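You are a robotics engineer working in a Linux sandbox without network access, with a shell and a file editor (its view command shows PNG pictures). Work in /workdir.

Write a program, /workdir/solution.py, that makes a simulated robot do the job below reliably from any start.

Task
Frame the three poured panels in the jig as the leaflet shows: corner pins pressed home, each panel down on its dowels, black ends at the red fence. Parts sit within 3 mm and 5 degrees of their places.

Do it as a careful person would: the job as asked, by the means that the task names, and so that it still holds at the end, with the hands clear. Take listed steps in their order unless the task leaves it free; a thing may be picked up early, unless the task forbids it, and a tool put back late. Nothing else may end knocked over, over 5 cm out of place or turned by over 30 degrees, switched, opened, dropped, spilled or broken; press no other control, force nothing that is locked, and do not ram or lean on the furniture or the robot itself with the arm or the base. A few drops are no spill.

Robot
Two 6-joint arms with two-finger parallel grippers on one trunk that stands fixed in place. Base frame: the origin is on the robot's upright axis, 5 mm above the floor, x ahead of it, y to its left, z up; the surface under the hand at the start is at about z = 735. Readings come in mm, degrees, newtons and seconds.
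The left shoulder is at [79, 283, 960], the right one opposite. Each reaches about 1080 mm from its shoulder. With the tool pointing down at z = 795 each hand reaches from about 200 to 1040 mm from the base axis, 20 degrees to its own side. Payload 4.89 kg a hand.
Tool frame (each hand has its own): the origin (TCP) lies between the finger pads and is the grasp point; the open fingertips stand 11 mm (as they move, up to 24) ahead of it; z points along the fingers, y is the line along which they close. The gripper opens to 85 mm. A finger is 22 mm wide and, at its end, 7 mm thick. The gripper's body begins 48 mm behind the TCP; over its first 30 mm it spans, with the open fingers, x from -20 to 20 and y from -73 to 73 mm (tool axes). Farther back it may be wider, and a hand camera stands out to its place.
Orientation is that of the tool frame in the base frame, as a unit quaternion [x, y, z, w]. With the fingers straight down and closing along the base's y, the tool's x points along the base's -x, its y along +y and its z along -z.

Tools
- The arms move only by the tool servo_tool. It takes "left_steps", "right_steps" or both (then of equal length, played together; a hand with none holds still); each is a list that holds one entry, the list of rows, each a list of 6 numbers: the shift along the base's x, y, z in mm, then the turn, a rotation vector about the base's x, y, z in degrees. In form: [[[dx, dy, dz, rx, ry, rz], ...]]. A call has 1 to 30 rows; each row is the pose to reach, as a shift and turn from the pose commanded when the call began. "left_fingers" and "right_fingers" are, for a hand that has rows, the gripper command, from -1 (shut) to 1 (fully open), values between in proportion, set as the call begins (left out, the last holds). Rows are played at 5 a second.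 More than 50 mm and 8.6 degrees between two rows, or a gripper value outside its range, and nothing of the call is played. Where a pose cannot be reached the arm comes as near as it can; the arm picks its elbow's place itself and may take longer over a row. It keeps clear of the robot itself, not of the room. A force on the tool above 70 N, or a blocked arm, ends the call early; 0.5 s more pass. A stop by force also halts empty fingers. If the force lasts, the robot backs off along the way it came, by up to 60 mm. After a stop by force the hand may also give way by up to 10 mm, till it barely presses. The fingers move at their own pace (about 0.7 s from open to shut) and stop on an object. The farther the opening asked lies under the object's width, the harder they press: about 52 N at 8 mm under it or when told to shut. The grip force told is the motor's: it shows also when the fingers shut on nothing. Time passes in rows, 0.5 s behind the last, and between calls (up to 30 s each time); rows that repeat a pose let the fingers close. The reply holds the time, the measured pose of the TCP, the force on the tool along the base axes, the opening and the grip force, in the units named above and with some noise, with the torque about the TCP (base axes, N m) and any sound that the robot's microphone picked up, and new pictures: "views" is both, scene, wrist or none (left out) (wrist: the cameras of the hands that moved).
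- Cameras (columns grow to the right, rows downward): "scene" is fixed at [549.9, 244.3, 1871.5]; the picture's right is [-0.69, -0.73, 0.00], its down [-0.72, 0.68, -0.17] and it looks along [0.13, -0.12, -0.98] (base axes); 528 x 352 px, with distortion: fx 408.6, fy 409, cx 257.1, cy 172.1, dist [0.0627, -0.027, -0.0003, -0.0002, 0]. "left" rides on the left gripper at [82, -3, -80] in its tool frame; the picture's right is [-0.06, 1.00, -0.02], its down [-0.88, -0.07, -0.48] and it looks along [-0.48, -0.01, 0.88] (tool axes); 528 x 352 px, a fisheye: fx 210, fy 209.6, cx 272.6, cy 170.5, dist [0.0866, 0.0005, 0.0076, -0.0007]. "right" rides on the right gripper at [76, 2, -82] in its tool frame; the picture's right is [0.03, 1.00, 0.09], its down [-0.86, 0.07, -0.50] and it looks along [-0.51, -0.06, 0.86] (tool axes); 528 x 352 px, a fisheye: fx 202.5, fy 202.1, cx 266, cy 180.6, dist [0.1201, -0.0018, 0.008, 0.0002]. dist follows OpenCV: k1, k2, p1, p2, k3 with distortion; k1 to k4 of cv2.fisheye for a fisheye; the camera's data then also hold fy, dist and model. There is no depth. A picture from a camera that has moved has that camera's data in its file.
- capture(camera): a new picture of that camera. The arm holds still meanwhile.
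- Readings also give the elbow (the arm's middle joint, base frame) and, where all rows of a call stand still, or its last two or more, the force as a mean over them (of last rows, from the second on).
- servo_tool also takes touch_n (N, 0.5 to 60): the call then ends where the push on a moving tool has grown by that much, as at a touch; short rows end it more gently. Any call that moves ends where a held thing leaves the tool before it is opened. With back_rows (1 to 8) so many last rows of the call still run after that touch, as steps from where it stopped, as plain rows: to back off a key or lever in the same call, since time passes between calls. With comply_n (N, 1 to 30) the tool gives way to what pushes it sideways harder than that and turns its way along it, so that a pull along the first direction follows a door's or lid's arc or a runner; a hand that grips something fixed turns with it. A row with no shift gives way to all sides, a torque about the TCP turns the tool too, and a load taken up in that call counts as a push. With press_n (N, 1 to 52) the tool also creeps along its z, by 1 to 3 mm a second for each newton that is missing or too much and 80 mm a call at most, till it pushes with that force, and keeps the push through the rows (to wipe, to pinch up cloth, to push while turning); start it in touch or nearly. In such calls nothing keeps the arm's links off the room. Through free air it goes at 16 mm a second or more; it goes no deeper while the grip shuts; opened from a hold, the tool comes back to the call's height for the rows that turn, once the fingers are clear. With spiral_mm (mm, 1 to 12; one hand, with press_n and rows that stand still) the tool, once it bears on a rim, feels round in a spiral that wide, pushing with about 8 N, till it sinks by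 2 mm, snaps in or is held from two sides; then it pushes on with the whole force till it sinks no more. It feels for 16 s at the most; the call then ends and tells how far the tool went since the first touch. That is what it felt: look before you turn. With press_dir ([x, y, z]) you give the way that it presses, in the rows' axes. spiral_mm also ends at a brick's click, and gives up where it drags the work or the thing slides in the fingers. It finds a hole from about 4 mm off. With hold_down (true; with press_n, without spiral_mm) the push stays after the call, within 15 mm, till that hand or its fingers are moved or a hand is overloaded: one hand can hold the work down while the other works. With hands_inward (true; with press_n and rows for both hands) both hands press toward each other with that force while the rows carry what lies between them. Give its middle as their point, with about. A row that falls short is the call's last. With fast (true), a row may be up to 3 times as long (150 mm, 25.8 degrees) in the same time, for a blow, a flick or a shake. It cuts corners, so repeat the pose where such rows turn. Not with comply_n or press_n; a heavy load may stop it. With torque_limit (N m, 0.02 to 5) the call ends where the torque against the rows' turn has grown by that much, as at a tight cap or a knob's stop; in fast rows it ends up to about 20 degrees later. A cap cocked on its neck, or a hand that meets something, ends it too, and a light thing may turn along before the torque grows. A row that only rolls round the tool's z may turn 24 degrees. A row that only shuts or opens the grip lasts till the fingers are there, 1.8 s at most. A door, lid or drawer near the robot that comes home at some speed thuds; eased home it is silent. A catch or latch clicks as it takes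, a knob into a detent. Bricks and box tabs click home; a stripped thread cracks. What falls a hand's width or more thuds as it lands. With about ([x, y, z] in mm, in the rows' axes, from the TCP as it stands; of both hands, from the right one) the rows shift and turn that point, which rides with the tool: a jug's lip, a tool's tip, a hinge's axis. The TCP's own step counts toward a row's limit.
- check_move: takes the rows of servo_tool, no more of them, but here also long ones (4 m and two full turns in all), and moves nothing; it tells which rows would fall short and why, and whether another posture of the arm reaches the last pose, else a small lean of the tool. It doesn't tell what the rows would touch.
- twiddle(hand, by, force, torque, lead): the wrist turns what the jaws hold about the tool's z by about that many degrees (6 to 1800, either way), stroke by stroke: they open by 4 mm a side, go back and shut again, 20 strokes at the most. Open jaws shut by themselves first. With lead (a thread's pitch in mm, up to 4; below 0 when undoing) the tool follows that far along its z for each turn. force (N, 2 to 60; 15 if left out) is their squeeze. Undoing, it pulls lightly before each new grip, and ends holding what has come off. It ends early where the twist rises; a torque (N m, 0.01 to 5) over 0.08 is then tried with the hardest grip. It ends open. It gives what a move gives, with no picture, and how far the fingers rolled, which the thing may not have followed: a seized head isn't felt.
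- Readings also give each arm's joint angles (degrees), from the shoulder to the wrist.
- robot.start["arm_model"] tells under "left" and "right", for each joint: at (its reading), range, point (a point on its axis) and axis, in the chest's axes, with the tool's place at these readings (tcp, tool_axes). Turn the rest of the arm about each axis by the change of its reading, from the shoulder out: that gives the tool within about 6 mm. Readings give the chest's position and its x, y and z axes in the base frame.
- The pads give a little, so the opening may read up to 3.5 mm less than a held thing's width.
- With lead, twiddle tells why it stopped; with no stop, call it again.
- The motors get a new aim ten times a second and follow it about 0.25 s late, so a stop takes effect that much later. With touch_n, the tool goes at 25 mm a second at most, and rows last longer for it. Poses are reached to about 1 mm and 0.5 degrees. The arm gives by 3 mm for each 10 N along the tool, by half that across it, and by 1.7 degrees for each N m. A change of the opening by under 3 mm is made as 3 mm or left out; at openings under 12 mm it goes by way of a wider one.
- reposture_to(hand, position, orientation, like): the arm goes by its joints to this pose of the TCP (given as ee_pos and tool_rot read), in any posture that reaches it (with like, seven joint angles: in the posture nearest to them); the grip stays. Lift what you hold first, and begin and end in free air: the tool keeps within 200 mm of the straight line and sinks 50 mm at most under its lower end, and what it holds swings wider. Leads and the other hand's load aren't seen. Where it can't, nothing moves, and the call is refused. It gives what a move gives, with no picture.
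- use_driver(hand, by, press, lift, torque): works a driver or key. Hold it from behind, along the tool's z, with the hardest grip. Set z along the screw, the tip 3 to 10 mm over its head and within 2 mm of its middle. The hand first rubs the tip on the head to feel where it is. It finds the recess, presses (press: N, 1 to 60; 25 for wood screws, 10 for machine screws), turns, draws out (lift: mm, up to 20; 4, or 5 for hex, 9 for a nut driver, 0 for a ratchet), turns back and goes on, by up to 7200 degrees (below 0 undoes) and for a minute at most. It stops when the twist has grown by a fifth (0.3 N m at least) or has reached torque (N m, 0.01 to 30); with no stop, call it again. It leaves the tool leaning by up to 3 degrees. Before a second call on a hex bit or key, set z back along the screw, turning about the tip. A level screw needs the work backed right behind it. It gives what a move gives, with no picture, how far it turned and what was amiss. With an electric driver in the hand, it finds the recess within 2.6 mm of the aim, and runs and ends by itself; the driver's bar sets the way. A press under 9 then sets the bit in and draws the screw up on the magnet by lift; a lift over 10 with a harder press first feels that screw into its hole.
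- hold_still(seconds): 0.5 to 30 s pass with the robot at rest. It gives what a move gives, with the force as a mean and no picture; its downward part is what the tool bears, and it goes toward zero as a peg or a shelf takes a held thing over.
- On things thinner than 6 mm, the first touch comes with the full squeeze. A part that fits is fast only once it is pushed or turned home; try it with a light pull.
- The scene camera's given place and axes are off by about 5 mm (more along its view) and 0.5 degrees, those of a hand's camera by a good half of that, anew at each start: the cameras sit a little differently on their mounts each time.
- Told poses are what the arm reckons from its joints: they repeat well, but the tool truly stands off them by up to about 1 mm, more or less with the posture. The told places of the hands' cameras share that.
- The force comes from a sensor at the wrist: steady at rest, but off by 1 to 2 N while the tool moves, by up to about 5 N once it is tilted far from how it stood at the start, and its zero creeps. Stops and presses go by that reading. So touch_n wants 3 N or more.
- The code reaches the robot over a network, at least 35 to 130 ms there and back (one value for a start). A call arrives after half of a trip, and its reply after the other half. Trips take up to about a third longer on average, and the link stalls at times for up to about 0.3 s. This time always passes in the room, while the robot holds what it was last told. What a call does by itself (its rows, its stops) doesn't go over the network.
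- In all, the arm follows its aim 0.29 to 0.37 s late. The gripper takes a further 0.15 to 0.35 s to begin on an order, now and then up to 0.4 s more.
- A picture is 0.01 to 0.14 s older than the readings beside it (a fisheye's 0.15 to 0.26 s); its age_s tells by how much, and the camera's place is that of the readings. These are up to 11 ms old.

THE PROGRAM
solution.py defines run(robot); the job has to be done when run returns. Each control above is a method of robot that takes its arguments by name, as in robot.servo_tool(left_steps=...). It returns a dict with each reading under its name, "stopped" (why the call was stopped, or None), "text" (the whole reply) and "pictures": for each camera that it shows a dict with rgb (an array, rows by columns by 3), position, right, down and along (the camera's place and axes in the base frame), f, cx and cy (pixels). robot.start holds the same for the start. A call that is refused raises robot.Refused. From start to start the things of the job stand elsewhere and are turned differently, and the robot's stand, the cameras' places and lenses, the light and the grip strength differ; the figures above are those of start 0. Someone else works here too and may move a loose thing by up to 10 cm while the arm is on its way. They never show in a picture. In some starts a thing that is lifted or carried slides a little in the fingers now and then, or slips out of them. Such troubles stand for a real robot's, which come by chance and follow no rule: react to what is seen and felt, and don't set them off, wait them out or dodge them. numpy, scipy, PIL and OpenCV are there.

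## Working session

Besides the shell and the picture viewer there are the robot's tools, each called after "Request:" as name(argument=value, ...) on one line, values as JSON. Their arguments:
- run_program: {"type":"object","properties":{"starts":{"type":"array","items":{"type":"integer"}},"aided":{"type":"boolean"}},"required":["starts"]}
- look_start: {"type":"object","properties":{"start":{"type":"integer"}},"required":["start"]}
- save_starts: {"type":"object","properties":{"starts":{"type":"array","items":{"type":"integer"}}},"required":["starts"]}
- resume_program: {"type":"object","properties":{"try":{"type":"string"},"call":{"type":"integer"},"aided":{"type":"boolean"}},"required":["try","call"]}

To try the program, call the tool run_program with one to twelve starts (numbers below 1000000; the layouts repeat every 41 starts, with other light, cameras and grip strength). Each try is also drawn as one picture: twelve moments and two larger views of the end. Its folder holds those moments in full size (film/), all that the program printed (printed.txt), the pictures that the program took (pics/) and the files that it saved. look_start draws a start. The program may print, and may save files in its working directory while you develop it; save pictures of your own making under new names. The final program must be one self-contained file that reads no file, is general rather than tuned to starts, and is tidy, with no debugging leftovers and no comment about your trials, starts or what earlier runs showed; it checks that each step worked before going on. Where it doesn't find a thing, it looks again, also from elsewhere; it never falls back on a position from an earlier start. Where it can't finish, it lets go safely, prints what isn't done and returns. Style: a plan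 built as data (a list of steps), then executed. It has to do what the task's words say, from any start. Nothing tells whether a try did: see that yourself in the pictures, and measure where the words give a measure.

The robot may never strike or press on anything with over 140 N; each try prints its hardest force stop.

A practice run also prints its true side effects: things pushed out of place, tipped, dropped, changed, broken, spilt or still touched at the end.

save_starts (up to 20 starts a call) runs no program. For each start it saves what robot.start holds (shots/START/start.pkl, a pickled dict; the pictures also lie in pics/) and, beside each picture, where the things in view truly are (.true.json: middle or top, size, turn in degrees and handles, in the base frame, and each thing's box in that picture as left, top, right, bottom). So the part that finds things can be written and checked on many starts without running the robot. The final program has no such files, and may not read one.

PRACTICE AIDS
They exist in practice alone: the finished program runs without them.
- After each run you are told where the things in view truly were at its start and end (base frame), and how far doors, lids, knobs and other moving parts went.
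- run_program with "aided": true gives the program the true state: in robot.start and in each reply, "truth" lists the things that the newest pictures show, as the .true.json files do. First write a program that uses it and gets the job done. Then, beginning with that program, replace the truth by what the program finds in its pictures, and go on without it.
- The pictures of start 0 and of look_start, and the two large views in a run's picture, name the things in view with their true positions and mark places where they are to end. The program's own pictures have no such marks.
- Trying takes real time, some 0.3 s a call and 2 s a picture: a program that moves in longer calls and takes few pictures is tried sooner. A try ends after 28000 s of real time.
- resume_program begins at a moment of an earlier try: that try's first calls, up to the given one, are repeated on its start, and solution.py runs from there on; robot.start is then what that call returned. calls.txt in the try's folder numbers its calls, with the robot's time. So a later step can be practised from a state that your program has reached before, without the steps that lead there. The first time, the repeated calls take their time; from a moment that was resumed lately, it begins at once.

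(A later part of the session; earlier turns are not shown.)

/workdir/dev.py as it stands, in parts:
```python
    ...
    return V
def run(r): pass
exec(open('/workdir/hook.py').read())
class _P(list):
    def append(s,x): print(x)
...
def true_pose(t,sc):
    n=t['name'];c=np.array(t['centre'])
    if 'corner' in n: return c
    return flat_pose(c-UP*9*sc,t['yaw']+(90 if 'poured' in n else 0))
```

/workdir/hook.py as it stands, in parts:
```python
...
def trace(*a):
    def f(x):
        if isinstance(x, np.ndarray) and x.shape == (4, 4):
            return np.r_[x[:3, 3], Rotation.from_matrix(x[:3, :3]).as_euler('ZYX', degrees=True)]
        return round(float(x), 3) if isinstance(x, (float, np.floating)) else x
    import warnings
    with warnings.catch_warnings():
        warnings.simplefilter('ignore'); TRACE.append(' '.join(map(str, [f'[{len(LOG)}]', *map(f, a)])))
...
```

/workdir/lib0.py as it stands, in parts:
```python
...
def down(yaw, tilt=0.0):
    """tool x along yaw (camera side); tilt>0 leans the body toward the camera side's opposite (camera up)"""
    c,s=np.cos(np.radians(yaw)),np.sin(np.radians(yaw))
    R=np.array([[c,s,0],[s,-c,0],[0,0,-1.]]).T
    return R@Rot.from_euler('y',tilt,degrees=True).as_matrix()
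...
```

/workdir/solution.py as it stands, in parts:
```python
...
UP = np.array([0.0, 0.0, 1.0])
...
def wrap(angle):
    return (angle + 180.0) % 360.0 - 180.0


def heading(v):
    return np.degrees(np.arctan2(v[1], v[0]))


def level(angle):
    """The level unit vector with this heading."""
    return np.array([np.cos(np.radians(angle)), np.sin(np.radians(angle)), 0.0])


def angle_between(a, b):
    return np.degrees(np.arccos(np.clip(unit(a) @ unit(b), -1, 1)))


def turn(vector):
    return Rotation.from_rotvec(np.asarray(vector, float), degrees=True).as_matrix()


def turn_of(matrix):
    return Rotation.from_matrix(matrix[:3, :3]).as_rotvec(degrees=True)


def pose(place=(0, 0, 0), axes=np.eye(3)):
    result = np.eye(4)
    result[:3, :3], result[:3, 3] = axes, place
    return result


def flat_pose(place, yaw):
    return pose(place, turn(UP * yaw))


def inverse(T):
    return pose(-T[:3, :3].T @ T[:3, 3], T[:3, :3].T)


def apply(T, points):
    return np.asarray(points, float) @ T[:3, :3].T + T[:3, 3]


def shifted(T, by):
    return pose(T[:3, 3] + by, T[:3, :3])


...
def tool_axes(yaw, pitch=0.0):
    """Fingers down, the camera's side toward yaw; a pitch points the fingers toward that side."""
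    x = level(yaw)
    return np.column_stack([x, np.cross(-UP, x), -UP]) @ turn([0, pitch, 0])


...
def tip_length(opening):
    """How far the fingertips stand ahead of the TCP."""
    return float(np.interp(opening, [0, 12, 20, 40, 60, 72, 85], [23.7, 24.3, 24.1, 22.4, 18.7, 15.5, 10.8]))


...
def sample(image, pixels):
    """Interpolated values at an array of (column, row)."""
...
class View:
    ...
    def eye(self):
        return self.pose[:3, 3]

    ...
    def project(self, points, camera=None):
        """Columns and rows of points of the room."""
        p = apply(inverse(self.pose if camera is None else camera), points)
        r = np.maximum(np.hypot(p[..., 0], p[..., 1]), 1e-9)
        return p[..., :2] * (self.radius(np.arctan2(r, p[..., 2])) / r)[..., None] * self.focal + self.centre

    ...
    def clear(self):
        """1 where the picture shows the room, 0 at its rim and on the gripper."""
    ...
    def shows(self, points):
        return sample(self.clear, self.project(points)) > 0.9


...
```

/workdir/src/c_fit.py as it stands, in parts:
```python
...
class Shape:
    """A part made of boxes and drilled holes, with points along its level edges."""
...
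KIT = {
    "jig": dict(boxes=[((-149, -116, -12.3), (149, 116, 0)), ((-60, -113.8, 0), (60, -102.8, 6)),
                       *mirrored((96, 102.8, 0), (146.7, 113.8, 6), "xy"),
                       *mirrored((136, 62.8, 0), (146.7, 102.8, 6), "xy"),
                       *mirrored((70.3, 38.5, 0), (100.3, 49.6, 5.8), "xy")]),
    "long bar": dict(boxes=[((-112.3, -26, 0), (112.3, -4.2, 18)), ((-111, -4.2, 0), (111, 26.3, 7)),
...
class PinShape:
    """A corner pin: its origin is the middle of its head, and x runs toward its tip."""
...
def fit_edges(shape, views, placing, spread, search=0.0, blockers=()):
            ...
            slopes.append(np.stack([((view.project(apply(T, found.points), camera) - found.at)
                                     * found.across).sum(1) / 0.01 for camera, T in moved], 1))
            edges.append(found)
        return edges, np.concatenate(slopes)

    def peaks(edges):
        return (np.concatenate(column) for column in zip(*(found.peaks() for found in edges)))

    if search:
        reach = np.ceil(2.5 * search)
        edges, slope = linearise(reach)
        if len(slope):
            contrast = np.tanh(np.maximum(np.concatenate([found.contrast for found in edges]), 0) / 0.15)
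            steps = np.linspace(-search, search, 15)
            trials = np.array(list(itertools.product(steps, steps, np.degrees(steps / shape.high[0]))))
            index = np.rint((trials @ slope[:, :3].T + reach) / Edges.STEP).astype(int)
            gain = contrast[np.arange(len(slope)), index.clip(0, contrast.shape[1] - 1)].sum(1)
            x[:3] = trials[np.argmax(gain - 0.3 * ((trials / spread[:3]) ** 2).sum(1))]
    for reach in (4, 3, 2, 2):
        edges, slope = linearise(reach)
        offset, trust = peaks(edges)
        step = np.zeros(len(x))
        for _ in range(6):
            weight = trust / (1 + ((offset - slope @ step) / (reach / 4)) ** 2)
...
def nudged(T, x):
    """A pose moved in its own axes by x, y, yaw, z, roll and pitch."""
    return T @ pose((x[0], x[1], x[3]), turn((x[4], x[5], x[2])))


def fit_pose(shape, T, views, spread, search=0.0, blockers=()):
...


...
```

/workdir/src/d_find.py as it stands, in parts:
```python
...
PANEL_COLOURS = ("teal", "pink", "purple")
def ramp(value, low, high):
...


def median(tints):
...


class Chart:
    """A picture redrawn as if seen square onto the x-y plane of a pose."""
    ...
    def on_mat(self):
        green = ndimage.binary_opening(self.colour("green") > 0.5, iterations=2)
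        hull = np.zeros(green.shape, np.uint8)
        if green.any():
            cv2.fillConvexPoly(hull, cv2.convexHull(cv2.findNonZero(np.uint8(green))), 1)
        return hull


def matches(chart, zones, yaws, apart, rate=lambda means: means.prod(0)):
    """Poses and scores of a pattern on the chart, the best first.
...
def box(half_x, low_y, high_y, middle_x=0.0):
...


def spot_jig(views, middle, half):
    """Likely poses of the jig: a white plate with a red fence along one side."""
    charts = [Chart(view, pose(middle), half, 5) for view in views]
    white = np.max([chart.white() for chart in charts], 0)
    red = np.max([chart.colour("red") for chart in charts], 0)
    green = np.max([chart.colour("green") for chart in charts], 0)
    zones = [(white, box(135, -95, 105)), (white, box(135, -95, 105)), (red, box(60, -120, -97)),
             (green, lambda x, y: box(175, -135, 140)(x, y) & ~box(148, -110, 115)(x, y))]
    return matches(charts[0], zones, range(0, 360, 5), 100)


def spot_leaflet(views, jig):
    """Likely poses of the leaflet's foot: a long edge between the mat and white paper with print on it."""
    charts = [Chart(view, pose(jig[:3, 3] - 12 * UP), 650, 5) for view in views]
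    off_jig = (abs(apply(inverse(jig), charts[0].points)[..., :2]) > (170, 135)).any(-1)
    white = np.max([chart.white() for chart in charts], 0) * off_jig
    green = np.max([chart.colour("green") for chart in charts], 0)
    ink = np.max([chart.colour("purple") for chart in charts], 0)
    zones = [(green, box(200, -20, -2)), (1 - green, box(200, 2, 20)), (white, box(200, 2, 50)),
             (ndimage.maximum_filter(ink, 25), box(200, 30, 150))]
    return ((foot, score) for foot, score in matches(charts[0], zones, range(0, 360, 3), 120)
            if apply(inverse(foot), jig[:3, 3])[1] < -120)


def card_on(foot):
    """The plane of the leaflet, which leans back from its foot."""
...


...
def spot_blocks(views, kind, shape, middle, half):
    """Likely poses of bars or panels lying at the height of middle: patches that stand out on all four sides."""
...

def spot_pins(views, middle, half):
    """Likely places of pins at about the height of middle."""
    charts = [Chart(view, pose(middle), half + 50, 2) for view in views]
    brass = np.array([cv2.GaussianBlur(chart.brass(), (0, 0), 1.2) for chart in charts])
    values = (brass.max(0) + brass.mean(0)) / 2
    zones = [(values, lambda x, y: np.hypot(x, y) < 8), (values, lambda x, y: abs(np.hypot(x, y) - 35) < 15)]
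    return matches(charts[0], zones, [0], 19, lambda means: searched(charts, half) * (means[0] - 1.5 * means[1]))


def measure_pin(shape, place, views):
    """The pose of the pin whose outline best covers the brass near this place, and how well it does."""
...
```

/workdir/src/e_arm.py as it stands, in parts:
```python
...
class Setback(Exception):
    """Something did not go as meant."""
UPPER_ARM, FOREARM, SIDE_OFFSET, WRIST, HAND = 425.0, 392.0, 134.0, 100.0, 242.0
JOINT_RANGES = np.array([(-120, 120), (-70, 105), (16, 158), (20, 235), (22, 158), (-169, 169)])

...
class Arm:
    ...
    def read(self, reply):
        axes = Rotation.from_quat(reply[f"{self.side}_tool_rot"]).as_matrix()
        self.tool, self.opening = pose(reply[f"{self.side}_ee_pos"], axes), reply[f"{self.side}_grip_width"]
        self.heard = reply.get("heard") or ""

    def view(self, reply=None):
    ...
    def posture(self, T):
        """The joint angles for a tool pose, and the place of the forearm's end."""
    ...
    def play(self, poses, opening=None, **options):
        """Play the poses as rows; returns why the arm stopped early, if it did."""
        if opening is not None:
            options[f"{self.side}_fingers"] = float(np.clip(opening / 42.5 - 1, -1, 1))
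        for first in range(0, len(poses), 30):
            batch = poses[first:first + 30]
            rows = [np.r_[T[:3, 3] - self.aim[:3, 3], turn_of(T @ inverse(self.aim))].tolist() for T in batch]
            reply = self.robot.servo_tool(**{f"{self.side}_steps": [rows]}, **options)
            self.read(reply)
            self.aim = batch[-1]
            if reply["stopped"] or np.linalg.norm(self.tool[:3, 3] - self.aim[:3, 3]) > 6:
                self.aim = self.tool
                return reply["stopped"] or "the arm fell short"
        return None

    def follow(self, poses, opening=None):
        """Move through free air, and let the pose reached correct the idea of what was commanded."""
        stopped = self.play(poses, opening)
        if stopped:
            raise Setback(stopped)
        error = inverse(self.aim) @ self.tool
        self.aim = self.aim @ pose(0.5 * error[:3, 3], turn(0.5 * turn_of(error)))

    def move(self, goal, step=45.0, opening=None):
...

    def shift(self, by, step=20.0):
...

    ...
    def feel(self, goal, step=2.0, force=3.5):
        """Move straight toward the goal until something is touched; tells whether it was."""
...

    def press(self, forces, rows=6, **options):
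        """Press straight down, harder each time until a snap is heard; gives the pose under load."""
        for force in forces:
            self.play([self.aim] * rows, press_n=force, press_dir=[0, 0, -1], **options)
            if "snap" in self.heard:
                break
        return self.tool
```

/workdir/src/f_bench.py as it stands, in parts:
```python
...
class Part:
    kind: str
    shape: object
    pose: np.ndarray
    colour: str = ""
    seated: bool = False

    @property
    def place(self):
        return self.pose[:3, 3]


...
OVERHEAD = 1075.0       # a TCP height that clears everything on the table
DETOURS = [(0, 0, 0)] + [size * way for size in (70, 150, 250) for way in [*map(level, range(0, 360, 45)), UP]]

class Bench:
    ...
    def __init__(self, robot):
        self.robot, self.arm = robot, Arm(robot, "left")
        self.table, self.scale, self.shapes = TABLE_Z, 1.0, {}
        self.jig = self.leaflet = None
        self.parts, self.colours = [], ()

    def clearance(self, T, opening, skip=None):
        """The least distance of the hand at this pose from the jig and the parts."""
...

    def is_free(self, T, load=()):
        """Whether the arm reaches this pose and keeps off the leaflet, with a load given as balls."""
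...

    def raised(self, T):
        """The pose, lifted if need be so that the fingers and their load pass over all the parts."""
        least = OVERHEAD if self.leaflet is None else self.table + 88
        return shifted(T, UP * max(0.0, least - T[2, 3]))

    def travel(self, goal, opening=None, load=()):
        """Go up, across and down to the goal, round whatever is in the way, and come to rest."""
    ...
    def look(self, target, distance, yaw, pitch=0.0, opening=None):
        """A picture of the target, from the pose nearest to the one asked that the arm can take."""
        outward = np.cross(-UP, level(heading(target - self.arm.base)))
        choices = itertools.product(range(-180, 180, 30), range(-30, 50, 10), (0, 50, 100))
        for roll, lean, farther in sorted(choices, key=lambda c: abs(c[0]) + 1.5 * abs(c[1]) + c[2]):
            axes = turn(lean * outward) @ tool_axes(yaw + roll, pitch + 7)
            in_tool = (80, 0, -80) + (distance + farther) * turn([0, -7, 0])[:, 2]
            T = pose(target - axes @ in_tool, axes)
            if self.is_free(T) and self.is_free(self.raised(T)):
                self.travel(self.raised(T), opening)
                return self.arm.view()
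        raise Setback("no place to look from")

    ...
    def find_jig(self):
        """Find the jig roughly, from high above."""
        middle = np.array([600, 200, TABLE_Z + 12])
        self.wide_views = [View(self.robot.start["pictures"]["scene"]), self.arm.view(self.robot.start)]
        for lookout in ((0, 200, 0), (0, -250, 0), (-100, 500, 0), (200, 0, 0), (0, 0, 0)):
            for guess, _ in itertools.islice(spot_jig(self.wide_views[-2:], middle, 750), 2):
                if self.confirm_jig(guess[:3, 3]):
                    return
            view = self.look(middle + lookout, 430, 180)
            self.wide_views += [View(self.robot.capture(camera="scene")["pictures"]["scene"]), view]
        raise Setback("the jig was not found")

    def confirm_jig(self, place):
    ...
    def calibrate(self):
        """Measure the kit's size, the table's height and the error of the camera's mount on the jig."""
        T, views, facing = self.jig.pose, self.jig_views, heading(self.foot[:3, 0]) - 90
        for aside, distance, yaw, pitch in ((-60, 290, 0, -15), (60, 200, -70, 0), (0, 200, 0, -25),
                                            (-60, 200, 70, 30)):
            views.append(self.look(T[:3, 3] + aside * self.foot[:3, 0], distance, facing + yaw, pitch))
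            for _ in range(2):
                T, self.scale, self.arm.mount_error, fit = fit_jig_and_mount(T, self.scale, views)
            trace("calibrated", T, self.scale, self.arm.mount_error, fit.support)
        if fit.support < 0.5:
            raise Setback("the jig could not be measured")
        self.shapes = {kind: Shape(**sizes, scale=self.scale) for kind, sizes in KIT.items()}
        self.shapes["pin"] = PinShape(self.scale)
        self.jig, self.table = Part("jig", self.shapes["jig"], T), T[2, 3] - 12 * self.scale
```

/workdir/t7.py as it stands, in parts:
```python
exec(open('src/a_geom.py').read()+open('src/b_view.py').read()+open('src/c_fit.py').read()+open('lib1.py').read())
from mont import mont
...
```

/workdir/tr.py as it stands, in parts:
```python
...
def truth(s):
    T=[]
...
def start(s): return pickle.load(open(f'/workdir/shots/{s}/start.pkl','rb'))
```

```bash
cd /workdir && grep -o "it sank.*" runs/009_start0/printed.txt | cut -c1-250; python3 - <<'E'
s=open('src/c_fit.py').read()
s=s.replace('''    if search:
        reach = np.ceil(2.5 * search)''','''    if np.any(search):
        reach = np.ceil(2.5 * np.max(search))''')
s=s.replace('''            steps = np.linspace(-search, search, 15)
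            trials = np.array(list(itertools.product(steps, steps, np.degrees(steps / shape.high[0]))))
''','''            trials = np.array(list(itertools.product(np.linspace(-1, 1, 15), repeat=3))) * search
            trials[:, 2] = np.degrees(trials[:, 2] / shape.high[0])
''')
open('src/c_fit.py','w').write(s)

s=open('src/d_find.py').read()
s=s.replace('''        green = ndimage.binary_opening(self.colour("green") > 0.5, iterations=2)
''','''        green = ndimage.binary_opening((self.colour("green") > 0.9) & (self.tint.real < -0.3), iterations=3)
''')
s=s.replace('''def spot_pins(''','''def measure_block(kind, shape, T, views, search, blockers=()):
    """The pose of a bar or panel near T, which may lie askew, and how well the pictures bear it out."""
    fits = []
    for roll in (0, 17, -17) if kind == "short bar" else (0, 8, -8):
        fits.append(fit_pose(shape, nudged(T, [0, 0, 0, 0, roll, 0]), views, [12, 8, 4, 5, 6, 2], search, blockers))
        if not 0.3 < fits[0][1].support < 0.75:
            break
    T, fit = max(fits, key=lambda found: found[1].support)
    mark = max(paint(shape, T, views).values()) / 0.12 if kind == "panel" else holes_seen(shape, T, views)
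    return T, fit.support * (0.4 + 0.6 * min(mark, 1))


def holes_seen(shape, T, views):
    """How plainly (0 to 1) a bar shows its drilled holes."""
    rings = apply(T, shape.holes[:, None] + np.array([0 * UP, *(7 * level(angle) for angle in range(0, 360, 45))]))
    shades = np.concatenate([sample(view.rgb, view.project(rings))[view.shows(rings).all(1)] for view in views])
    if not len(shades):
        return 0.5
    return ramp(shades[:, 0, 0] / (np.median(shades[:, 1:, 0], 1) + 1), 0.92, 0.75).mean()


def faces(shape, T, views):
    """Charts of a panel's top, and x along the panel for each of their points (NaN off the panel)."""
    charts = [Chart(view, T @ pose(shape.high[2] * UP), shape.high[0] - 4, 2) for view in views]
    x, y, _ = apply(inverse(T), charts[0].points).transpose(2, 0, 1)
    return charts, np.where(abs(y) < shape.high[1] - 5, x, np.nan)


def paint(shape, T, views):
    """The share of a panel's top that each colour takes."""
    charts, x = faces(shape, T, views)
    return {name: max(chart.colour(name)[np.isfinite(x)].mean() for chart in charts) for name in PANEL_COLOURS}


def end_shades(shape, T, views):
    """How light and vivid a panel's two ends look, each in the picture that shows it with the least glare."""
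    charts, x = faces(shape, T, views)
    shades = [np.where(chart.seen, chart.brightness + 2 * np.ptp(chart.rgb, axis=-1) / chart.peak, 3)
              for chart in charts]
    return np.array([min(np.percentile(shade[end * x > 0.72 * shape.high[0]], 30) for shade in shades)
                     for end in (-1, 1)])


def spot_pins(''')
open('src/d_find.py','w').write(s)

s=open('src/e_arm.py').read()
s=s.replace('''        self.heard = reply.get("heard") or ""
''','''        self.push, self.heard = reply[f"{self.side}_force"][2], str(reply.get("heard"))
''')
s=s.replace("self.aim[:3, 3]) > 6:","self.aim[:3, 3]) > 9:")
s=s.replace('''        self.aim = self.aim @ pose(0.5 * error[:3, 3], turn(0.5 * turn_of(error)))
''','''        share = 0.35 if np.linalg.norm(error[:3, 3]) < 1.3 else 1.0
        self.aim = self.aim @ pose(share * error[:3, 3], turn(share * turn_of(error)))
''')
a=s.index("    def press(self")
s=s[:a]+'''    def press(self, force, rows=6, **options):
        """Press straight down. The arm gives, so what is commanded then lies deeper than the tool."""
        stopped = self.play([self.aim] * rows, press_n=force, press_dir=[0, 0, -1], **options)
        self.aim = shifted(self.tool, -UP * GIVE * max(self.push, 0))
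        trace("press", force, options, self.tool[:3, 3], self.push, self.heard, (stopped or "")[30:90])

    def ease(self, by=0.0):
        """Take the push off, and rise by so much."""
        self.move(shifted(self.tool, UP * by), 10)
'''
s=s.replace("JOINT_RANGES = ","GIVE = 0.47             # mm for each newton of a press\nJOINT_RANGES = ")
open('src/e_arm.py','w').write(s)

s=open('src/f_bench.py').read()
s=s.replace('''    seated: bool = False
''','''    seat: object = None                                             # where it is seated, once it is
    shades: np.ndarray = field(default_factory=lambda: np.full(2, 3.0))     # of a panel's ends
    failed_grips: list = field(default_factory=list)
''')
s=s.replace('''            for guess, _ in itertools.islice(spot_jig(self.wide_views[-2:], middle, 750), 2):
                if self.confirm_jig(guess[:3, 3]):
''','''            for guess, score in itertools.islice(spot_jig(self.wide_views[-2:], middle, 750), 2):
                if score > 0.1 and self.is_near(guess[:3, 3]) and self.confirm_jig(guess[:3, 3]):
''')
s=s.replace('''    def raised(self, T):''','''    def is_near(self, place):
        return np.linalg.norm((place - self.arm.base)[:2]) < 1120

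    def raised(self, T):''')
s=s.replace('''            if self.is_free(T) and self.is_free(self.raised(T)):
''','''            if self.is_free(self.raised(T)):
''')
s+='''
    def seated(self):
        return [part for part in self.parts if part.seat]

    def loose(self, kind, colour=""):
        """The loose parts of a kind, those nearest to the jig first."""
        found = [part for part in self.parts if not part.seat and part.kind == kind and colour in ("", part.colour)]
        return sorted(found, key=lambda part: np.linalg.norm(part.place - self.jig.place))

    def assembly(self):
        """The jig and the bars and panels in it, as one shape."""
        members = [(KIT["jig"], pose())] + [(KIT[part.kind], part.seat.poses(1.0)[0])
                                            for part in self.seated() if part.kind in KIT]
        return Shape(*([apply(T, item) for sizes, T in members for item in sizes.get(key, ())]
                       for key in ("boxes", "holes")), self.scale)

    def follow_jig(self, views):
        """Measure the jig anew, since it lies loose; tells whether it was about where it had been."""
        shape, blockers = self.assembly(), [part for part in self.parts if not part.seat]

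        def fitted(guess, pictures, search):
            return fit_pose(shape, guess, pictures, [search, search, 3, 0.01, 0.001, 0.001], search, blockers)

        T, fit = fitted(self.jig.pose, views, 5)
        trace("jig", inverse(self.jig.pose) @ T, fit.support, fit.count)
        stayed = fit.support > 0.4
        for yaw in (180, 90, 270):
            if fit.support > 0.4:
                break
            view = self.look(self.jig.place, 380, yaw, -10)
            guesses = [T, *(guess for guess, _ in itertools.islice(spot_filled_jig(view, self.jig.place), 2))]
            T, fit = max((fitted(guess, [view], 12) for guess in guesses), key=lambda found: found[1].support)
            trace("jig again", inverse(self.jig.pose) @ T, fit.support, fit.count)
        if fit.support <= 0.4:
            raise Setback("the jig is not where it was")
        motion = T @ inverse(self.jig.pose)
        for part in [self.jig, *self.seated()]:
            part.pose = motion @ part.pose
        return stayed

    def overlaps(self, part, other):
        points = np.linspace(0.7 * part.shape.low[0], 0.7 * part.shape.high[0], 9)[:, None] * (1, 0, 0)
        points = apply(inverse(other.pose) @ part.pose, points + part.shape.boxes[0].mean(0))
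        return (other.shape.distance(points) < 3).mean() > 0.35

    def measure(self, part, views, search):
        """Fit a loose part to the pictures; gives how well they bear it out."""
        if part.kind == "pin":
            part.pose, quality = measure_pin(part.shape, part.place, views)
            return quality
        blockers = [other for other in self.parts if other is not part and not self.overlaps(part, other)]
        part.pose, quality = measure_block(part.kind, part.shape, part.pose, views, search, blockers)
        if part.kind == "panel" and quality > SURE:
            shares = paint(part.shape, part.pose, views)
            part.colour = max(shares, key=shares.get)
            part.shades = np.minimum(part.shades, end_shades(part.shape, part.pose, views))
            if part.shades[1] < part.shades[0]:
                part.pose, part.shades = part.pose @ flat_pose((0, 0, 0), 180), part.shades[::-1]
        return quality

    def recognise(self, kind, views, middle, half):
        """Add to the known parts those of this kind that the pictures show round this place."""
        shape, middle = self.shapes[kind], np.array([*middle[:2], self.table + 6])
        if abs(apply(inverse(self.jig.pose), middle)[:2]).max() < 150:
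            middle += 12 * UP
        if kind == "pin":
            found = [(score, Part(kind, shape, T))
                     for T, score in itertools.islice(spot_pins(views, middle + 6 * UP, half), 16)]
        else:
            parts = [Part(kind, shape, T) for T, _ in itertools.islice(spot_blocks(views, kind, shape, middle, half), 8)]
            found = [(self.measure(part, views, (14, 6, 6)), part) for part in parts]
        for quality, part in sorted(found, key=lambda item: -item[0]):
            known = [other for other in self.parts if (other.kind, other.colour) == (kind, part.colour)]
            if (quality > SURE and len(known) < COUNTS[kind] and self.is_near(part.place)
                    and not any(self.overlaps(part, other) for other in self.parts) and not self.is_decoy(part)):
                self.parts.append(part)
                trace("found", kind, part.colour, part.pose, quality, part.shades)

    def is_decoy(self, part):
        """Whether a supposed pin is a dowel, or something that a closer look has ruled out."""
        dowels = [apply(bar.pose, np.multiply((x, 16, 13), self.scale))
                  for bar in self.parts if bar.kind == "long bar" for x in (-70, 0, 70)]
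        return part.kind == "pin" and any(np.linalg.norm((part.place - place)[:2]) < 12
                                          for place in dowels + self.decoys)

    def survey(self, middle, kinds, yaw=0.0, distance=390.0):
        """Look over the table round this place."""
        yaw += heading(self.foot[:3, 0]) - 90
        views = [self.look(middle + aside * distance * level(yaw + 40), distance, yaw, 0, 85)
                 for aside in (-0.2, 0.2)]
        for kind in kinds:
            self.recognise(kind, views, middle, 0.6 * distance)

    def beside_jig(self):
        return [self.jig.place + side * 330 * self.foot[:3, 0] for side in (1, -1)]

    def take_stock(self):
        for middle in self.beside_jig():
            self.survey(middle, COUNTS)

    def close_views(self, part):
        """Two pictures of a part, one from either side."""
        yaw = heading(self.arm.base - part.place)
        if part.kind != "pin":
            yaw += wrap(2 * (heading(part.pose[:3, 1]) - yaw)) / 2
        distance = 150 + 0.3 * part.shape.high[0]
        return [self.look(part.place, distance, yaw, pitch, 40) for pitch in (-26, 24)]

    def examine(self, part):
        """Measure a loose part from close by, or forget it if it is not there."""
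        views, expected = self.close_views(part), part.place
        if part.kind == "pin":
            part.pose = next(spot_pins(views, part.place, 14), (part.pose,))[0]
        quality = self.measure(part, views, (10, 5, 5))
        trace("examined", part.kind, part.colour, part.pose, quality, part.shades)
        if quality > SURE:
            return True
        self.parts.remove(part)
        self.decoys.append(expected)
        self.lost_at = expected
        return False

    def fetchable(self, kind, colour):
        """A loose part of this kind, freshly measured; searches the table if none is known."""
        def lookouts():
            for yaw in (0, 90, -45):
                yield self.lost_at, [kind], yaw, 250
                for middle in sorted([self.jig.place, *self.beside_jig()],
                                     key=lambda place: np.linalg.norm(place - self.lost_at)):
                    yield middle, [kind], yaw, 330

        search = lookouts()
        while True:
            for part in self.loose(kind, colour):
                if self.examine(part) and colour == part.colour:
                    return part
            lookout = next(search, None)
            if lookout is None:
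                self.decoys, self.parts = [], self.seated()
                self.take_stock()
                raise Setback(f"no {kind} was found")
            self.survey(*lookout)
'''
s=s.replace('''DETOURS =''','''COUNTS = {"long bar": 2, "short bar": 2, "panel": 1, "pin": 4}          # of each colour
SURE = 0.47             # the least quality of a fit that counts as seeing a part
DETOURS =''')
s=s.replace('''        self.parts, self.colours = [], ()
''','''        self.parts, self.decoys, self.colours = [], [], ()
''').replace('''T[2, 3] - 12 * self.scale
''','''T[2, 3] - 12 * self.scale
        self.lost_at = self.jig.place
''')
open('src/f_bench.py','w').write(s)

s=open('src/d_find.py').read()
s=s.replace('''def spot_leaflet(''','''def spot_filled_jig(view, middle):
    """Likely poses of the jig when parts may cover its plate."""
    chart = Chart(view, pose(middle), 340, 4)
    green = chart.colour("green")
    zones = [(1 - green, box(140, -110, 110)), (chart.colour("red"), box(60, -120, -97)), (green, round_jig)]
    return matches(chart, zones, range(0, 360, 3), 20)


def spot_leaflet(''')
s=s.replace('''             (green, lambda x, y: box(175, -135, 140)(x, y) & ~box(148, -110, 115)(x, y))]''','''             (green, round_jig)]''')
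s=s.replace('''def spot_jig(''','''def round_jig(x, y):
    return box(175, -135, 140)(x, y) & ~box(148, -110, 115)(x, y)


def spot_jig(''')
open('src/d_find.py','w').write(s)
E
cat > src/g_job.py <<'E'


# ---------------------------------------------------------------- taking parts and seating them

@dataclass(frozen=True)
class Seat:
    """A part's place in the jig, at the kit's nominal size."""
    kind: str
    place: tuple
    yaws: tuple                 # the ways round that the part may go in
    slot: int = None            # a panel's place in the leaflet's order

    def poses(self, scale):
        upright = turn([0, 90, 0]) if self.kind == "pin" else np.eye(3)
        return [pose(np.multiply(self.place, scale), turn(UP * yaw) @ upright) for yaw in self.yaws]


@dataclass
class Grip:
    pose: np.ndarray            # the tool's pose in the part's frame
    width: float
    cost: float
    final: bool = True          # whether the part can be seated from it, or has to be set down and taken anew
    gap: float = 9.0            # how much wider the fingers are as they come down
    grounded: bool = False      # whether the fingertips feel for the ground first


def finger_pose(corner, yaw, pitch, width):
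    """The tool's pose that puts the lowest edge of the fingertips at this corner."""
    axes = tool_axes(yaw, pitch)
    return pose(corner - axes @ (-11 * np.sign(pitch), 0, tip_length(width)), axes)


# Where bars and panels are held: best distance from the middle, place across, fingertips' height, width.
HOLDS = {"long bar": (35, -15.1, 9, 22), "short bar": (15, 0, 7.5, 22), "panel": (0, 0, 6, 50)}


def block_grips(part, scale):
    best, across, height, width = np.multiply(HOLDS[part.kind], scale)
    for yaw, ahead, pitch, roll in itertools.product((0, 180), best + 17.5 * scale * np.arange(-7, 5),
                                                     range(-30, 50, 10), (0, 15, -15, 28, -28)):
        if abs(ahead) < part.shape.boxes[0, 1, 0] - 10:
            middle = ahead * level(yaw) + (0, across, height)
            T = finger_pose(-10 * np.sign(pitch) * level(yaw), yaw, pitch, width)
            final = abs(ahead) < 56 * scale and pitch < 35 and not roll
            cost = abs(ahead - best) / 2 + abs(pitch - 9) + 3 * abs(roll) + 100 * (not final)
            yield Grip(pose(middle, turn([roll, 0, 0])) @ T, width, cost, final, 9 + abs(roll) / 3)


def pin_grips(part, on_plate):
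    """A standing pin is taken from above. A lying one is taken aslant by the top of its head, so that
    it can be turned upright; for that it is first laid on the jig's plate, where there is room."""
    shape, width = part.shape, 2 * part.shape.radius
    ground = (1.3 - shape.radius) * UP
    if part.pose[2, 0] < -0.7:
        for yaw, pitch in itertools.product(range(0, 360, 30), (0, -12, 12)):
            T = finger_pose((1.2 - shape.half_head) * UP - 10 * np.sign(pitch) * level(yaw), yaw, pitch, width)
            yield Grip(inverse(part.pose) @ shifted(T, part.place), width, abs(pitch) + abs(yaw - 180) / 30)
        return
    if on_plate:
        for pitch in (56, 50, 44):
            yield Grip(finger_pose(ground - (0.7 * shape.half_head, 0, 0), 0, pitch, width), width, 56 - pitch,
                       grounded=True, gap=11)
    for yaw, ahead, pitch in itertools.product(range(0, 360, 90), (0, 6, -6), (0, -15, 15)):
        endwise = yaw % 180 > 0
        middle, span = ((shape.low[0] + shape.tip) / 2, shape.tip - shape.low[0]) if endwise else (1.0, width)
        T = finger_pose(ground + (middle, 0, 0) + (ahead - 10 * np.sign(pitch)) * level(yaw), yaw, pitch, span)
        yield Grip(T, span, 100 + 12 * endwise + abs(ahead) + abs(pitch), False, 8, True)


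class Job(Bench):
    """The handling of the parts."""

    held = None                 # the part in the fingers; grip tells how, and source where it came from

    def can_put(self, T, part, grip):
        return (self.is_free(T) and self.is_free(self.raised(T))
                and self.clearance(shifted(T, UP), grip.width + grip.gap, part) > 0.3)

    def goals(self, part, grip, seat):
        """Poses in the jig's frame to bring the part to: its seat, or else the free middle of the plate."""
        if grip.final:
            return seat.poses(self.scale)
        if part.kind == "panel":
            return []
        goals = [flat_pose(-part.shape.low[2] * UP, yaw) for yaw in (0, 180)]
        if part.kind != "pin":
            return goals
        aslant = next(pin_grips(Part("pin", part.shape, pose()), True))
        goals = [flat_pose(part.shape.radius * UP + 8 * level(yaw), yaw) for yaw in range(0, 360, 15)]
        goals = [goal for goal in goals if self.can_put(self.jig.pose @ goal @ aslant.pose, part, aslant)]
        return sorted(goals, key=lambda goal: self.strain(self.jig.pose @ goal @ aslant.pose))[:3]

    def strain(self, T):
        """How near the joints come to their limits at this pose."""
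        angles = self.arm.posture(T)[0]
        return (((angles - JOINT_RANGES.mean(1)) / np.ptp(JOINT_RANGES, axis=1)) ** 4).sum()

    def choose(self, part, seat):
        """The best grip that is possible both where the part lies and where it goes, and that goal."""
        in_jig = apply(inverse(self.jig.pose), part.place)
        grips = (pin_grips(part, (abs(in_jig[:2]) < (65, 30)).all()) if part.kind == "pin"
                 else block_grips(part, self.scale))

        def cost(grip):
            fingers = [apply(other.pose, [(0, side * other.width / 2, 20) for side in (-1, 1)])
                       for other in (grip, *part.failed_grips)]
            apart = [min(abs(fingers[0] - other).sum(), abs(fingers[0] - other[::-1]).sum()) for other in fingers[1:]]
            return (grip.cost + sum(max(0.0, 14 - distance / 2) for distance in apart)
                    + 20 * self.strain(part.pose @ grip.pose))

        for grip in sorted(grips, key=cost):
            if self.can_put(part.pose @ grip.pose, part, grip):
                goals = [goal for goal in self.goals(part, grip, seat)
                         if self.can_put(self.jig.pose @ goal @ grip.pose, part, grip)]
                if goals:
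                    return grip, min(goals, key=lambda goal: self.strain(self.jig.pose @ goal @ grip.pose))
        raise Setback(f"there is no room to take the {part.kind}")

    def level_pin(self, part):
        """Settle a lying pin's pose: on the white plate its edges tell how it tilts."""
        if abs(part.pose[2, 0]) < 0.7:
            part.pose = flat_pose(part.place, heading(part.pose[:3, 0]))

    def pick(self, part, grip):
        arm, T = self.arm, part.pose @ grip.pose
        trace("pick", part.kind, grip.pose, grip.cost, grip.final)
        part.failed_grips.append(grip)
        self.travel(shifted(T, 22 * UP if part.kind == "pin" else 16 * UP), grip.width + grip.gap)
        if arm.feel(shifted(T, -4 * UP * grip.grounded), 2.5):
            trace("touched", arm.tool[2, 3] - T[2, 3])
            if arm.tool[2, 3] > T[2, 3] + (4 if grip.grounded else 3):
                raise Setback(f"the fingers met something beside the {part.kind}")
            arm.shift(1.0 * UP)
        arm.fingers(0)
        self.held, self.grip, self.source = part, grip, arm.aim
        self.in_hand = inverse(grip.pose @ pose(apply(inverse(T), arm.tool[:3, 3]) * (1, 0, 1)))
        trace("gripped", arm.opening, grip.width)
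        self.check_grip()
        part.failed_grips.pop()

    def check_grip(self):
        if not -3.5 < self.arm.opening - self.grip.width < (2 if self.grip.final else 8):
            raise Setback(f"the {self.held.kind} is not square between the fingers")

    def carry(self, T):
        """Bring the held part to this pose."""
        ends = [apply(self.in_hand, (x, 0, 0)) for x in (self.held.shape.low[0], self.held.shape.high[0])]
        self.travel(T @ inverse(self.in_hand), load=[(*end, 30) for end in ends])
        self.check_grip()

    def let_go(self):
        self.held.pose = self.arm.tool @ self.in_hand
        self.arm.fingers(max(self.arm.opening, self.grip.width) + 8)
        self.held = None

    def set_down(self, T):
        self.carry(shifted(T, 14 * UP))
        self.arm.feel(shifted(self.arm.aim, -22 * UP))
        self.let_go()

    def take_aim(self, goal, search):
        """Measure the jig and the held part in one picture; gives the tool's pose that seats the part."""
        arm, part = self.arm, self.held
        for _ in range(3):
            self.carry(shifted(self.jig.pose @ goal, (22 if part.kind == "pin" else 15) * self.scale * UP))
            view, part.pose = arm.view(), arm.tool @ self.in_hand
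            if self.follow_jig([view]):
                break
        spread = [2, 0.5, 2, 1, 0.1, 3] if part.kind == "pin" else [search, 0.7, 0.4, 0.3, 0.1, 0.3]
        part.pose, fit = fit_pose(part.shape, part.pose, [view], spread, (search, 1, 1))
        trace("in hand", fit.x, fit.support, fit.count)
        if fit.support > 0.35:
            self.in_hand = inverse(arm.tool) @ part.pose
        return self.jig.pose @ goal @ inverse(self.in_hand)

    def lower(self, target, seat):
        """Lower the held part into its seat, feeling round if it rides on something; tells whether it is in."""
        arm, allowed = self.arm, 10 if seat.kind == "pin" else 2

        def height():
            return arm.tool[2, 3] - target[2, 3]

        # A short bar comes down outside the long bars' shoulders and is slid in against them.
        outward = self.jig.pose[:3, 0] * np.sign(seat.place[0]) * (seat.kind == "short bar")
        arm.move(shifted(target, 2.3 * outward + (height() - 2) * UP))
        arm.feel(shifted(target, 2.3 * outward - 3 * UP), 1.5)
        trace("lowered", height(), inverse(target) @ arm.tool)
        if height() > allowed and outward.any():
            arm.shift(0.5 * UP - 3.2 * outward, 1.0)
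            arm.feel(shifted(arm.aim, -(height() + 3) * UP), 1.5)
            trace("slid", height())
        if height() > allowed:
            arm.press(10, 3, spiral_mm=3)
            arm.ease()
            trace("spiralled", height())
        return height() < allowed

    def insert(self, goal, seat):
        for search in (3, 12):
            if self.lower(self.take_aim(goal, search), seat):
                break
            self.arm.shift(8 * UP)
        else:
            raise Setback(f"the {seat.kind} does not go into its seat")
        self.let_go()

    def press_pin(self, place):
        """Press on the pin's head with shut fingers until it is home."""
        arm, shape = self.arm, self.shapes["pin"]
        poses = [finger_pose(place + shape.half_head * UP, yaw, 0, 0) for yaw in range(0, 360, 30)]
        home = min(poses, key=lambda T: self.strain(T) + (not self.is_free(T)))
        arm.shift(25 * UP)
        self.travel(shifted(home, 16 * UP), 0)
        if not arm.feel(shifted(home, -4 * UP)):
            raise Setback("the pin is not in its hole")
        trace("pin proud", arm.tool[2, 3] - home[2, 3])
        for force in (15, 28, 40, 52):
            arm.press(force)
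            if "snap" in arm.heard:
                break
        is_home = "snap" in arm.heard or arm.tool[2, 3] - home[2, 3] < 1.2
        trace("pin pressed", arm.tool[2, 3] - home[2, 3])
        arm.ease(15)
        if not is_home:
            raise Setback("the pin does not go home")

    def inspect(self, part, seat):
        """Whether pictures from two sides show the part down in its seat."""
        views = self.close_views(part)
        self.follow_jig(views)
        home = min((self.jig.pose @ T for T in seat.poses(self.scale)),
                   key=lambda T: angle_between(T[:3, 0], part.pose[:3, 0]))
        tilt = np.degrees(4 / part.shape.high[0])
        fits = [fit_pose(part.shape, nudged(home, [0, 0, 0, rise, 0, pitch]), views, [3, 3, 1.5, 3, 1.5, 1.5], 2,
                         [self.jig, *self.seated()]) for rise, pitch in ((0, 0), (4, tilt), (4, -tilt), (7, 0))]
        part.pose, fit = max(fits, key=lambda found: found[1].support)
        ends = np.array([(0.85 * x, 0, 0) for x in (part.shape.low[0], part.shape.high[0])])
        errors = apply(inverse(home) @ part.pose, ends) - ends
        trace("inspected", errors.ravel(), [round(float(f.support), 2) for _, f in fits])
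        if part.kind == "panel":
            part.shades = np.minimum(part.shades, end_shades(part.shape, part.pose, views))
        return fit.support > 0.35 and abs(errors).max() < 3 and part.shades[0] <= part.shades[1]

    def fill(self, seat):
        """Fetch the part for a seat, put it in, and check that it is there."""
        colour = "" if seat.slot is None else self.colours[seat.slot]
        for _ in range(4):
            part = self.fetchable(seat.kind, colour)
            if part.kind == "pin":
                self.level_pin(part)
            grip, goal = self.choose(part, seat)
            self.pick(part, grip)
            if grip.final:
                break
            self.set_down(self.jig.pose @ goal)
        else:
            raise Setback(f"no grip was found that seats the {seat.kind}")
        self.insert(goal, seat)
        if seat.kind == "pin":
            self.press_pin((self.jig.pose @ goal)[:3, 3])
            part.pose = self.jig.pose @ goal
        elif not self.inspect(part, seat):
            raise Setback(f"the {seat.kind} is not down in its seat")
        part.seat = seat

    def recover(self):
        """After a setback, put back what is still held and lift the hand clear."""
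        arm = self.arm
        if self.held and arm.opening > 3 and np.linalg.norm(arm.tool[:3, 3] - self.source[:3, 3]) > 5:
            self.travel(shifted(self.source, 14 * UP))
            arm.feel(shifted(self.source, -4 * UP))
        if self.held:
            self.lost_at = np.array([*arm.tool[:2, 3], self.table])
            self.let_go()
        arm.move(self.raised(arm.aim), 20)

    def withdraw(self):
        self.look(self.jig.place, 330, 180, 0, 85)


# ---------------------------------------------------------------- the plan

@dataclass(frozen=True)
class Step:
    name: str
    action: object
    arguments: tuple = ()
    tries: int = 2


def seating(name, *seat, **options):
    return Step(f"seat the {name}", Job.fill, (Seat(*seat, **options),), tries=6)


PLAN = [
    Step("park the idle arm", Job.park_idle_arm),
    Step("find the jig", Job.find_jig),
    Step("read the leaflet", Job.find_leaflet),
    Step("measure the jig", Job.calibrate),
    Step("take stock of the parts", Job.take_stock),
    seating("long bar at the fence", "long bar", (0, -76.2, 0), (0,)),
    seating("far long bar", "long bar", (0, 76.2, 0), (180,)),
    seating("left short bar", "short bar", (-124, 0, 0), (90, 270)),
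    seating("right short bar", "short bar", (124, 0, 0), (90, 270)),
    *(seating(f"{row} {side} pin", "pin", (x, y, 22), range(0, 360, 15))
      for side, x in (("left", -124), ("right", 124)) for row, y in (("near", -91), ("far", 91))),
    *(seating(f"{side} panel", "panel", (x, 0, 7), (90,), slot=slot)
      for slot, (side, x) in enumerate((("left", -70), ("middle", 0), ("right", 70)))),
    Step("withdraw the hand", Job.withdraw),
]


def attempt(job, step):
    """Do a step, recovering from setbacks; tells whether it worked."""
    for _ in range(step.tries):
        trace("STEP", step.name)
        try:
            step.action(job, *step.arguments)
            return True
        except (Setback, job.robot.Refused) as setback:
            print(f"Setback ({step.name}): {setback}")
            trace("SETBACK", setback)
        for _ in range(2):
            try:
                job.recover()
                break
            except (Setback, job.robot.Refused) as setback:
                print(f"Setback while recovering: {setback}")
    return False


def run(robot):
    job = Job(robot)
    for done, step in enumerate(PLAN):
        if not attempt(job, step):
            print("Not done:", "; ".join(left.name for left in PLAN[done:]))
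            return
    print("Done: the frame is pinned and the three panels are seated.")
E
sed -i 's/^def run(r): pass//' dev.py; cat > build.sh <<'E'
cd /workdir; cat src/*.py hook.py > solution.py; python3 -c "import ast;ast.parse(open('solution.py').read())"
E
sh build.sh; cat > t9.py <<'E'
from dev import *
class R: pass
for s in range(41):
    T=tr.truth(s);r=R();r.start=tr.start(s);b=Job(r)
    j=[t for t in T if 'jig' in t['name']][0];b.scale=sc=j['size'][0]/298;b.table=j['foot_top_z'][0]
    b.shapes={k:Shape(**v,scale=sc) for k,v in KIT.items()};b.shapes['pin']=PinShape(sc)
    b.jig=Part('jig',b.shapes['jig'],flat_pose([*j['centre'][:2],b.table+12*sc],j['yaw']))
    pb=[t for t in T if t['name']=='panel board'][0]
    b.leaflet=Part("leaflet", Shape([((-245, 0, -200), (245, 345, 15))]), card_on(flat_pose(b.jig.place-12*UP+190*level(pb['yaw']+90),pb['yaw'])))
    for t in T:
        k={'long':'long bar','shor':'short bar','corn':'pin'}.get(t['name'][:4],'panel' if 'poured' in t['name'] else None)
        if k: b.parts.append(Part(k,b.shapes[k],true_pose(t,sc) if k!='pin' else flat_pose(t['centre'],t['yaw'])))
    out=[];t0=time.time()
    for p in b.parts:
        w=0
        for seat in [st.arguments[0] for st in PLAN if st.arguments and st.arguments[0].kind==p.kind][:2]:
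            try: g,goal=b.choose(p,seat);w=max(w,g.cost)
            except Setback: w=999
        out.append(f'{p.kind[:2]}{w:.0f}')
    p=Part('pin',b.shapes['pin'],b.jig.pose@goal) if p.kind=='pin' else None
    if p:
      for seat in [st.arguments[0] for st in PLAN if st.arguments and st.arguments[0].kind=='pin']:
        g,_=b.choose(p,seat);out.append(f'{g.cost:.0f}')
    print(s,*out,round(time.time()-t0,1))
E
python3 t9.py
```

```text
it sank and bears again, or is held from two sides; the commanded pose is now the measured one 264.6 {'the left tool went since the first touch': [-2.5, 0.7, -11.2]}
0 lo1 sh9 lo1 sh1 pa1 pa1 pa1 pi100 pi100 pi100 pi100 0 0 0 0 1.7
1 lo1 sh10 lo1 sh1 pa1 pa1 pa1 pi100 pi100 pi100 pi100 0 0 0 0 1.7
2 lo1 sh1 lo1 sh1 pa1 pa1 pa1 pi100 pi100 pi100 pi100 0 0 0 0 1.7
3 lo1 sh11 lo1 sh1 pa1 pa1 pa1 pi100 pi100 pi100 pi100 0 0 0 0 1.6
4 lo1 sh38 lo1 sh9 pa1 pa1 pa1 pi100 pi100 pi100 pi100 0 0 0 0 1.7
5 lo29 sh1 lo29 sh1 pa1 pa1 pa1 pi100 pi100 pi100 pi100 0 0 0 0 1.7
6 lo1 sh1 lo1 sh1 pa1 pa1 pa1 pi100 pi100 pi100 pi100 0 0 0 0 1.6
7 lo1 sh20 lo1 sh1 pa1 pa1 pa1 pi100 pi100 pi100 pi100 0 0 0 0 1.6
8 lo1 sh1 lo1 sh1 pa1 pa1 pa1 pi100 pi100 pi100 pi100 0 0 0 0 1.7
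9 lo1 sh1 lo1 sh1 pa1 pa1 pa1 pi100 pi100 pi100 pi100 0 0 0 0 1.6
10 lo1 sh1 lo1 sh1 pa1 pa1 pa1 pi100 pi100 pi100 pi100 0 0 0 0 1.6
11 lo1 sh1 lo1 sh1 pa1 pa1 pa1 pi100 pi100 pi100 pi100 0 0 0 0 1.6
12 lo1 sh47 lo1 sh1 pa1 pa1 pa1 pi100 pi100 pi100 pi100 0 0 0 0 1.7
13 lo1 sh1 lo1 sh1 pa1 pa1 pa1 pi100 pi100 pi100 pi100 0 0 0 0 1.7
14 lo9 sh30 lo1 sh11 pa1 pa1 pa1 pi100 pi100 pi100 pi100 0 0 0 0 1.6
15 lo1 sh1 lo1 sh1 pa1 pa1 pa1 pi100 pi100 pi100 pi100 0 0 0 0 1.7
16 lo1 sh1 lo1 sh1 pa1 pa1 pa1 pi100 pi100 pi100 pi100 0 0 0 0 1.7
17 lo1 sh37 lo1 sh11 pa1 pa1 pa1 pi100 pi100 pi100 pi100 0 0 0 0 1.7
18 lo1 sh1 lo1 sh1 pa1 pa1 pa1 pi100 pi100 pi100 pi100 0 0 0 0 1.7
19 lo1 sh11 lo1 sh1 pa999 pa1 pa1 pi100 pi100 pi100 pi100 0 0 0 0 1.9
20 lo1 sh134 lo1 sh134 pa1 pa1 pa1 pi100 pi100 pi100 pi100 0 0 0 0 1.7
21 lo1 sh1 lo1 sh1 pa1 pa1 pa1 pi100 pi100 pi100 pi100 0 0 0 0 1.7
22 lo1 sh1 lo1 sh1 pa1 pa1 pa1 pi100 pi118 pi112 pi100 0 0 0 0 1.7
23 lo1 sh1 lo1 sh1 pa1 pa1 pa1 pi100 pi100 pi100 pi100 0 0 0 0 1.7
24 lo1 sh1 lo1 sh1 pa1 pa1 pa1 pi100 pi100 pi100 pi100 0 0 0 0 1.7
25 lo9 sh21 lo1 sh11 pa1 pa1 pa1 pi100 pi100 pi100 pi100 0 0 0 0 1.7
26 lo1 sh1 lo1 sh1 pa1 pa1 pa1 pi100 pi100 pi100 pi100 0 0 0 0 1.8
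27 lo126 sh38 lo118 sh11 pa1 pa9 pa1 pi100 pi100 pi100 pi100 0 0 0 0 1.8
28 lo1 sh20 lo1 sh20 pa1 pa1 pa1 pi100 pi100 pi100 pi100 0 0 0 0 1.8
29 lo1 sh1 lo1 sh1 pa1 pa1 pa1 pi100 pi100 pi100 pi100 0 0 0 0 1.8
30 lo1 sh1 lo1 sh1 pa1 pa1 pa1 pi100 pi100 pi100 pi100 0 0 0 0 1.7
31 lo1 sh1 lo1 sh1 pa1 pa1 pa1 pi100 pi100 pi100 pi100 0 0 0 0 1.8
32 lo9 sh10 lo1 sh11 pa1 pa1 pa1 pi100 pi100 pi100 pi100 0 0 0 0 1.7
33 lo1 sh1 lo1 sh1 pa9 pa1 pa1 pi100 pi100 pi100 pi100 0 0 0 0 1.9
34 lo1 sh1 lo1 sh1 pa1 pa1 pa1 pi100 pi100 pi100 pi100 0 0 0 0 2.0
35 lo1 sh1 lo1 sh1 pa1 pa1 pa1 pi100 pi100 pi100 pi100 0 0 0 0 2.2
36 lo1 sh11 lo1 sh11 pa1 pa9 pa1 pi100 pi100 pi100 pi100 0 0 0 0 1.9
37 lo1 sh10 lo1 sh10 pa1 pa1 pa1 pi100 pi100 pi100 pi100 0 0 0 0 1.8
38 lo1 sh11 lo1 sh11 pa1 pa1 pa1 pi100 pi100 pi100 pi100 0 0 0 0 1.9
39 lo1 sh1 lo1 sh1 pa1 pa1 pa1 pi100 pi100 pi100 pi100 0 0 0 0 1.8
40 lo1 sh1 lo1 sh1 pa1 pa1 pa1 pi100 pi100 pi100 pi100 0 0 0 0 1.7
```

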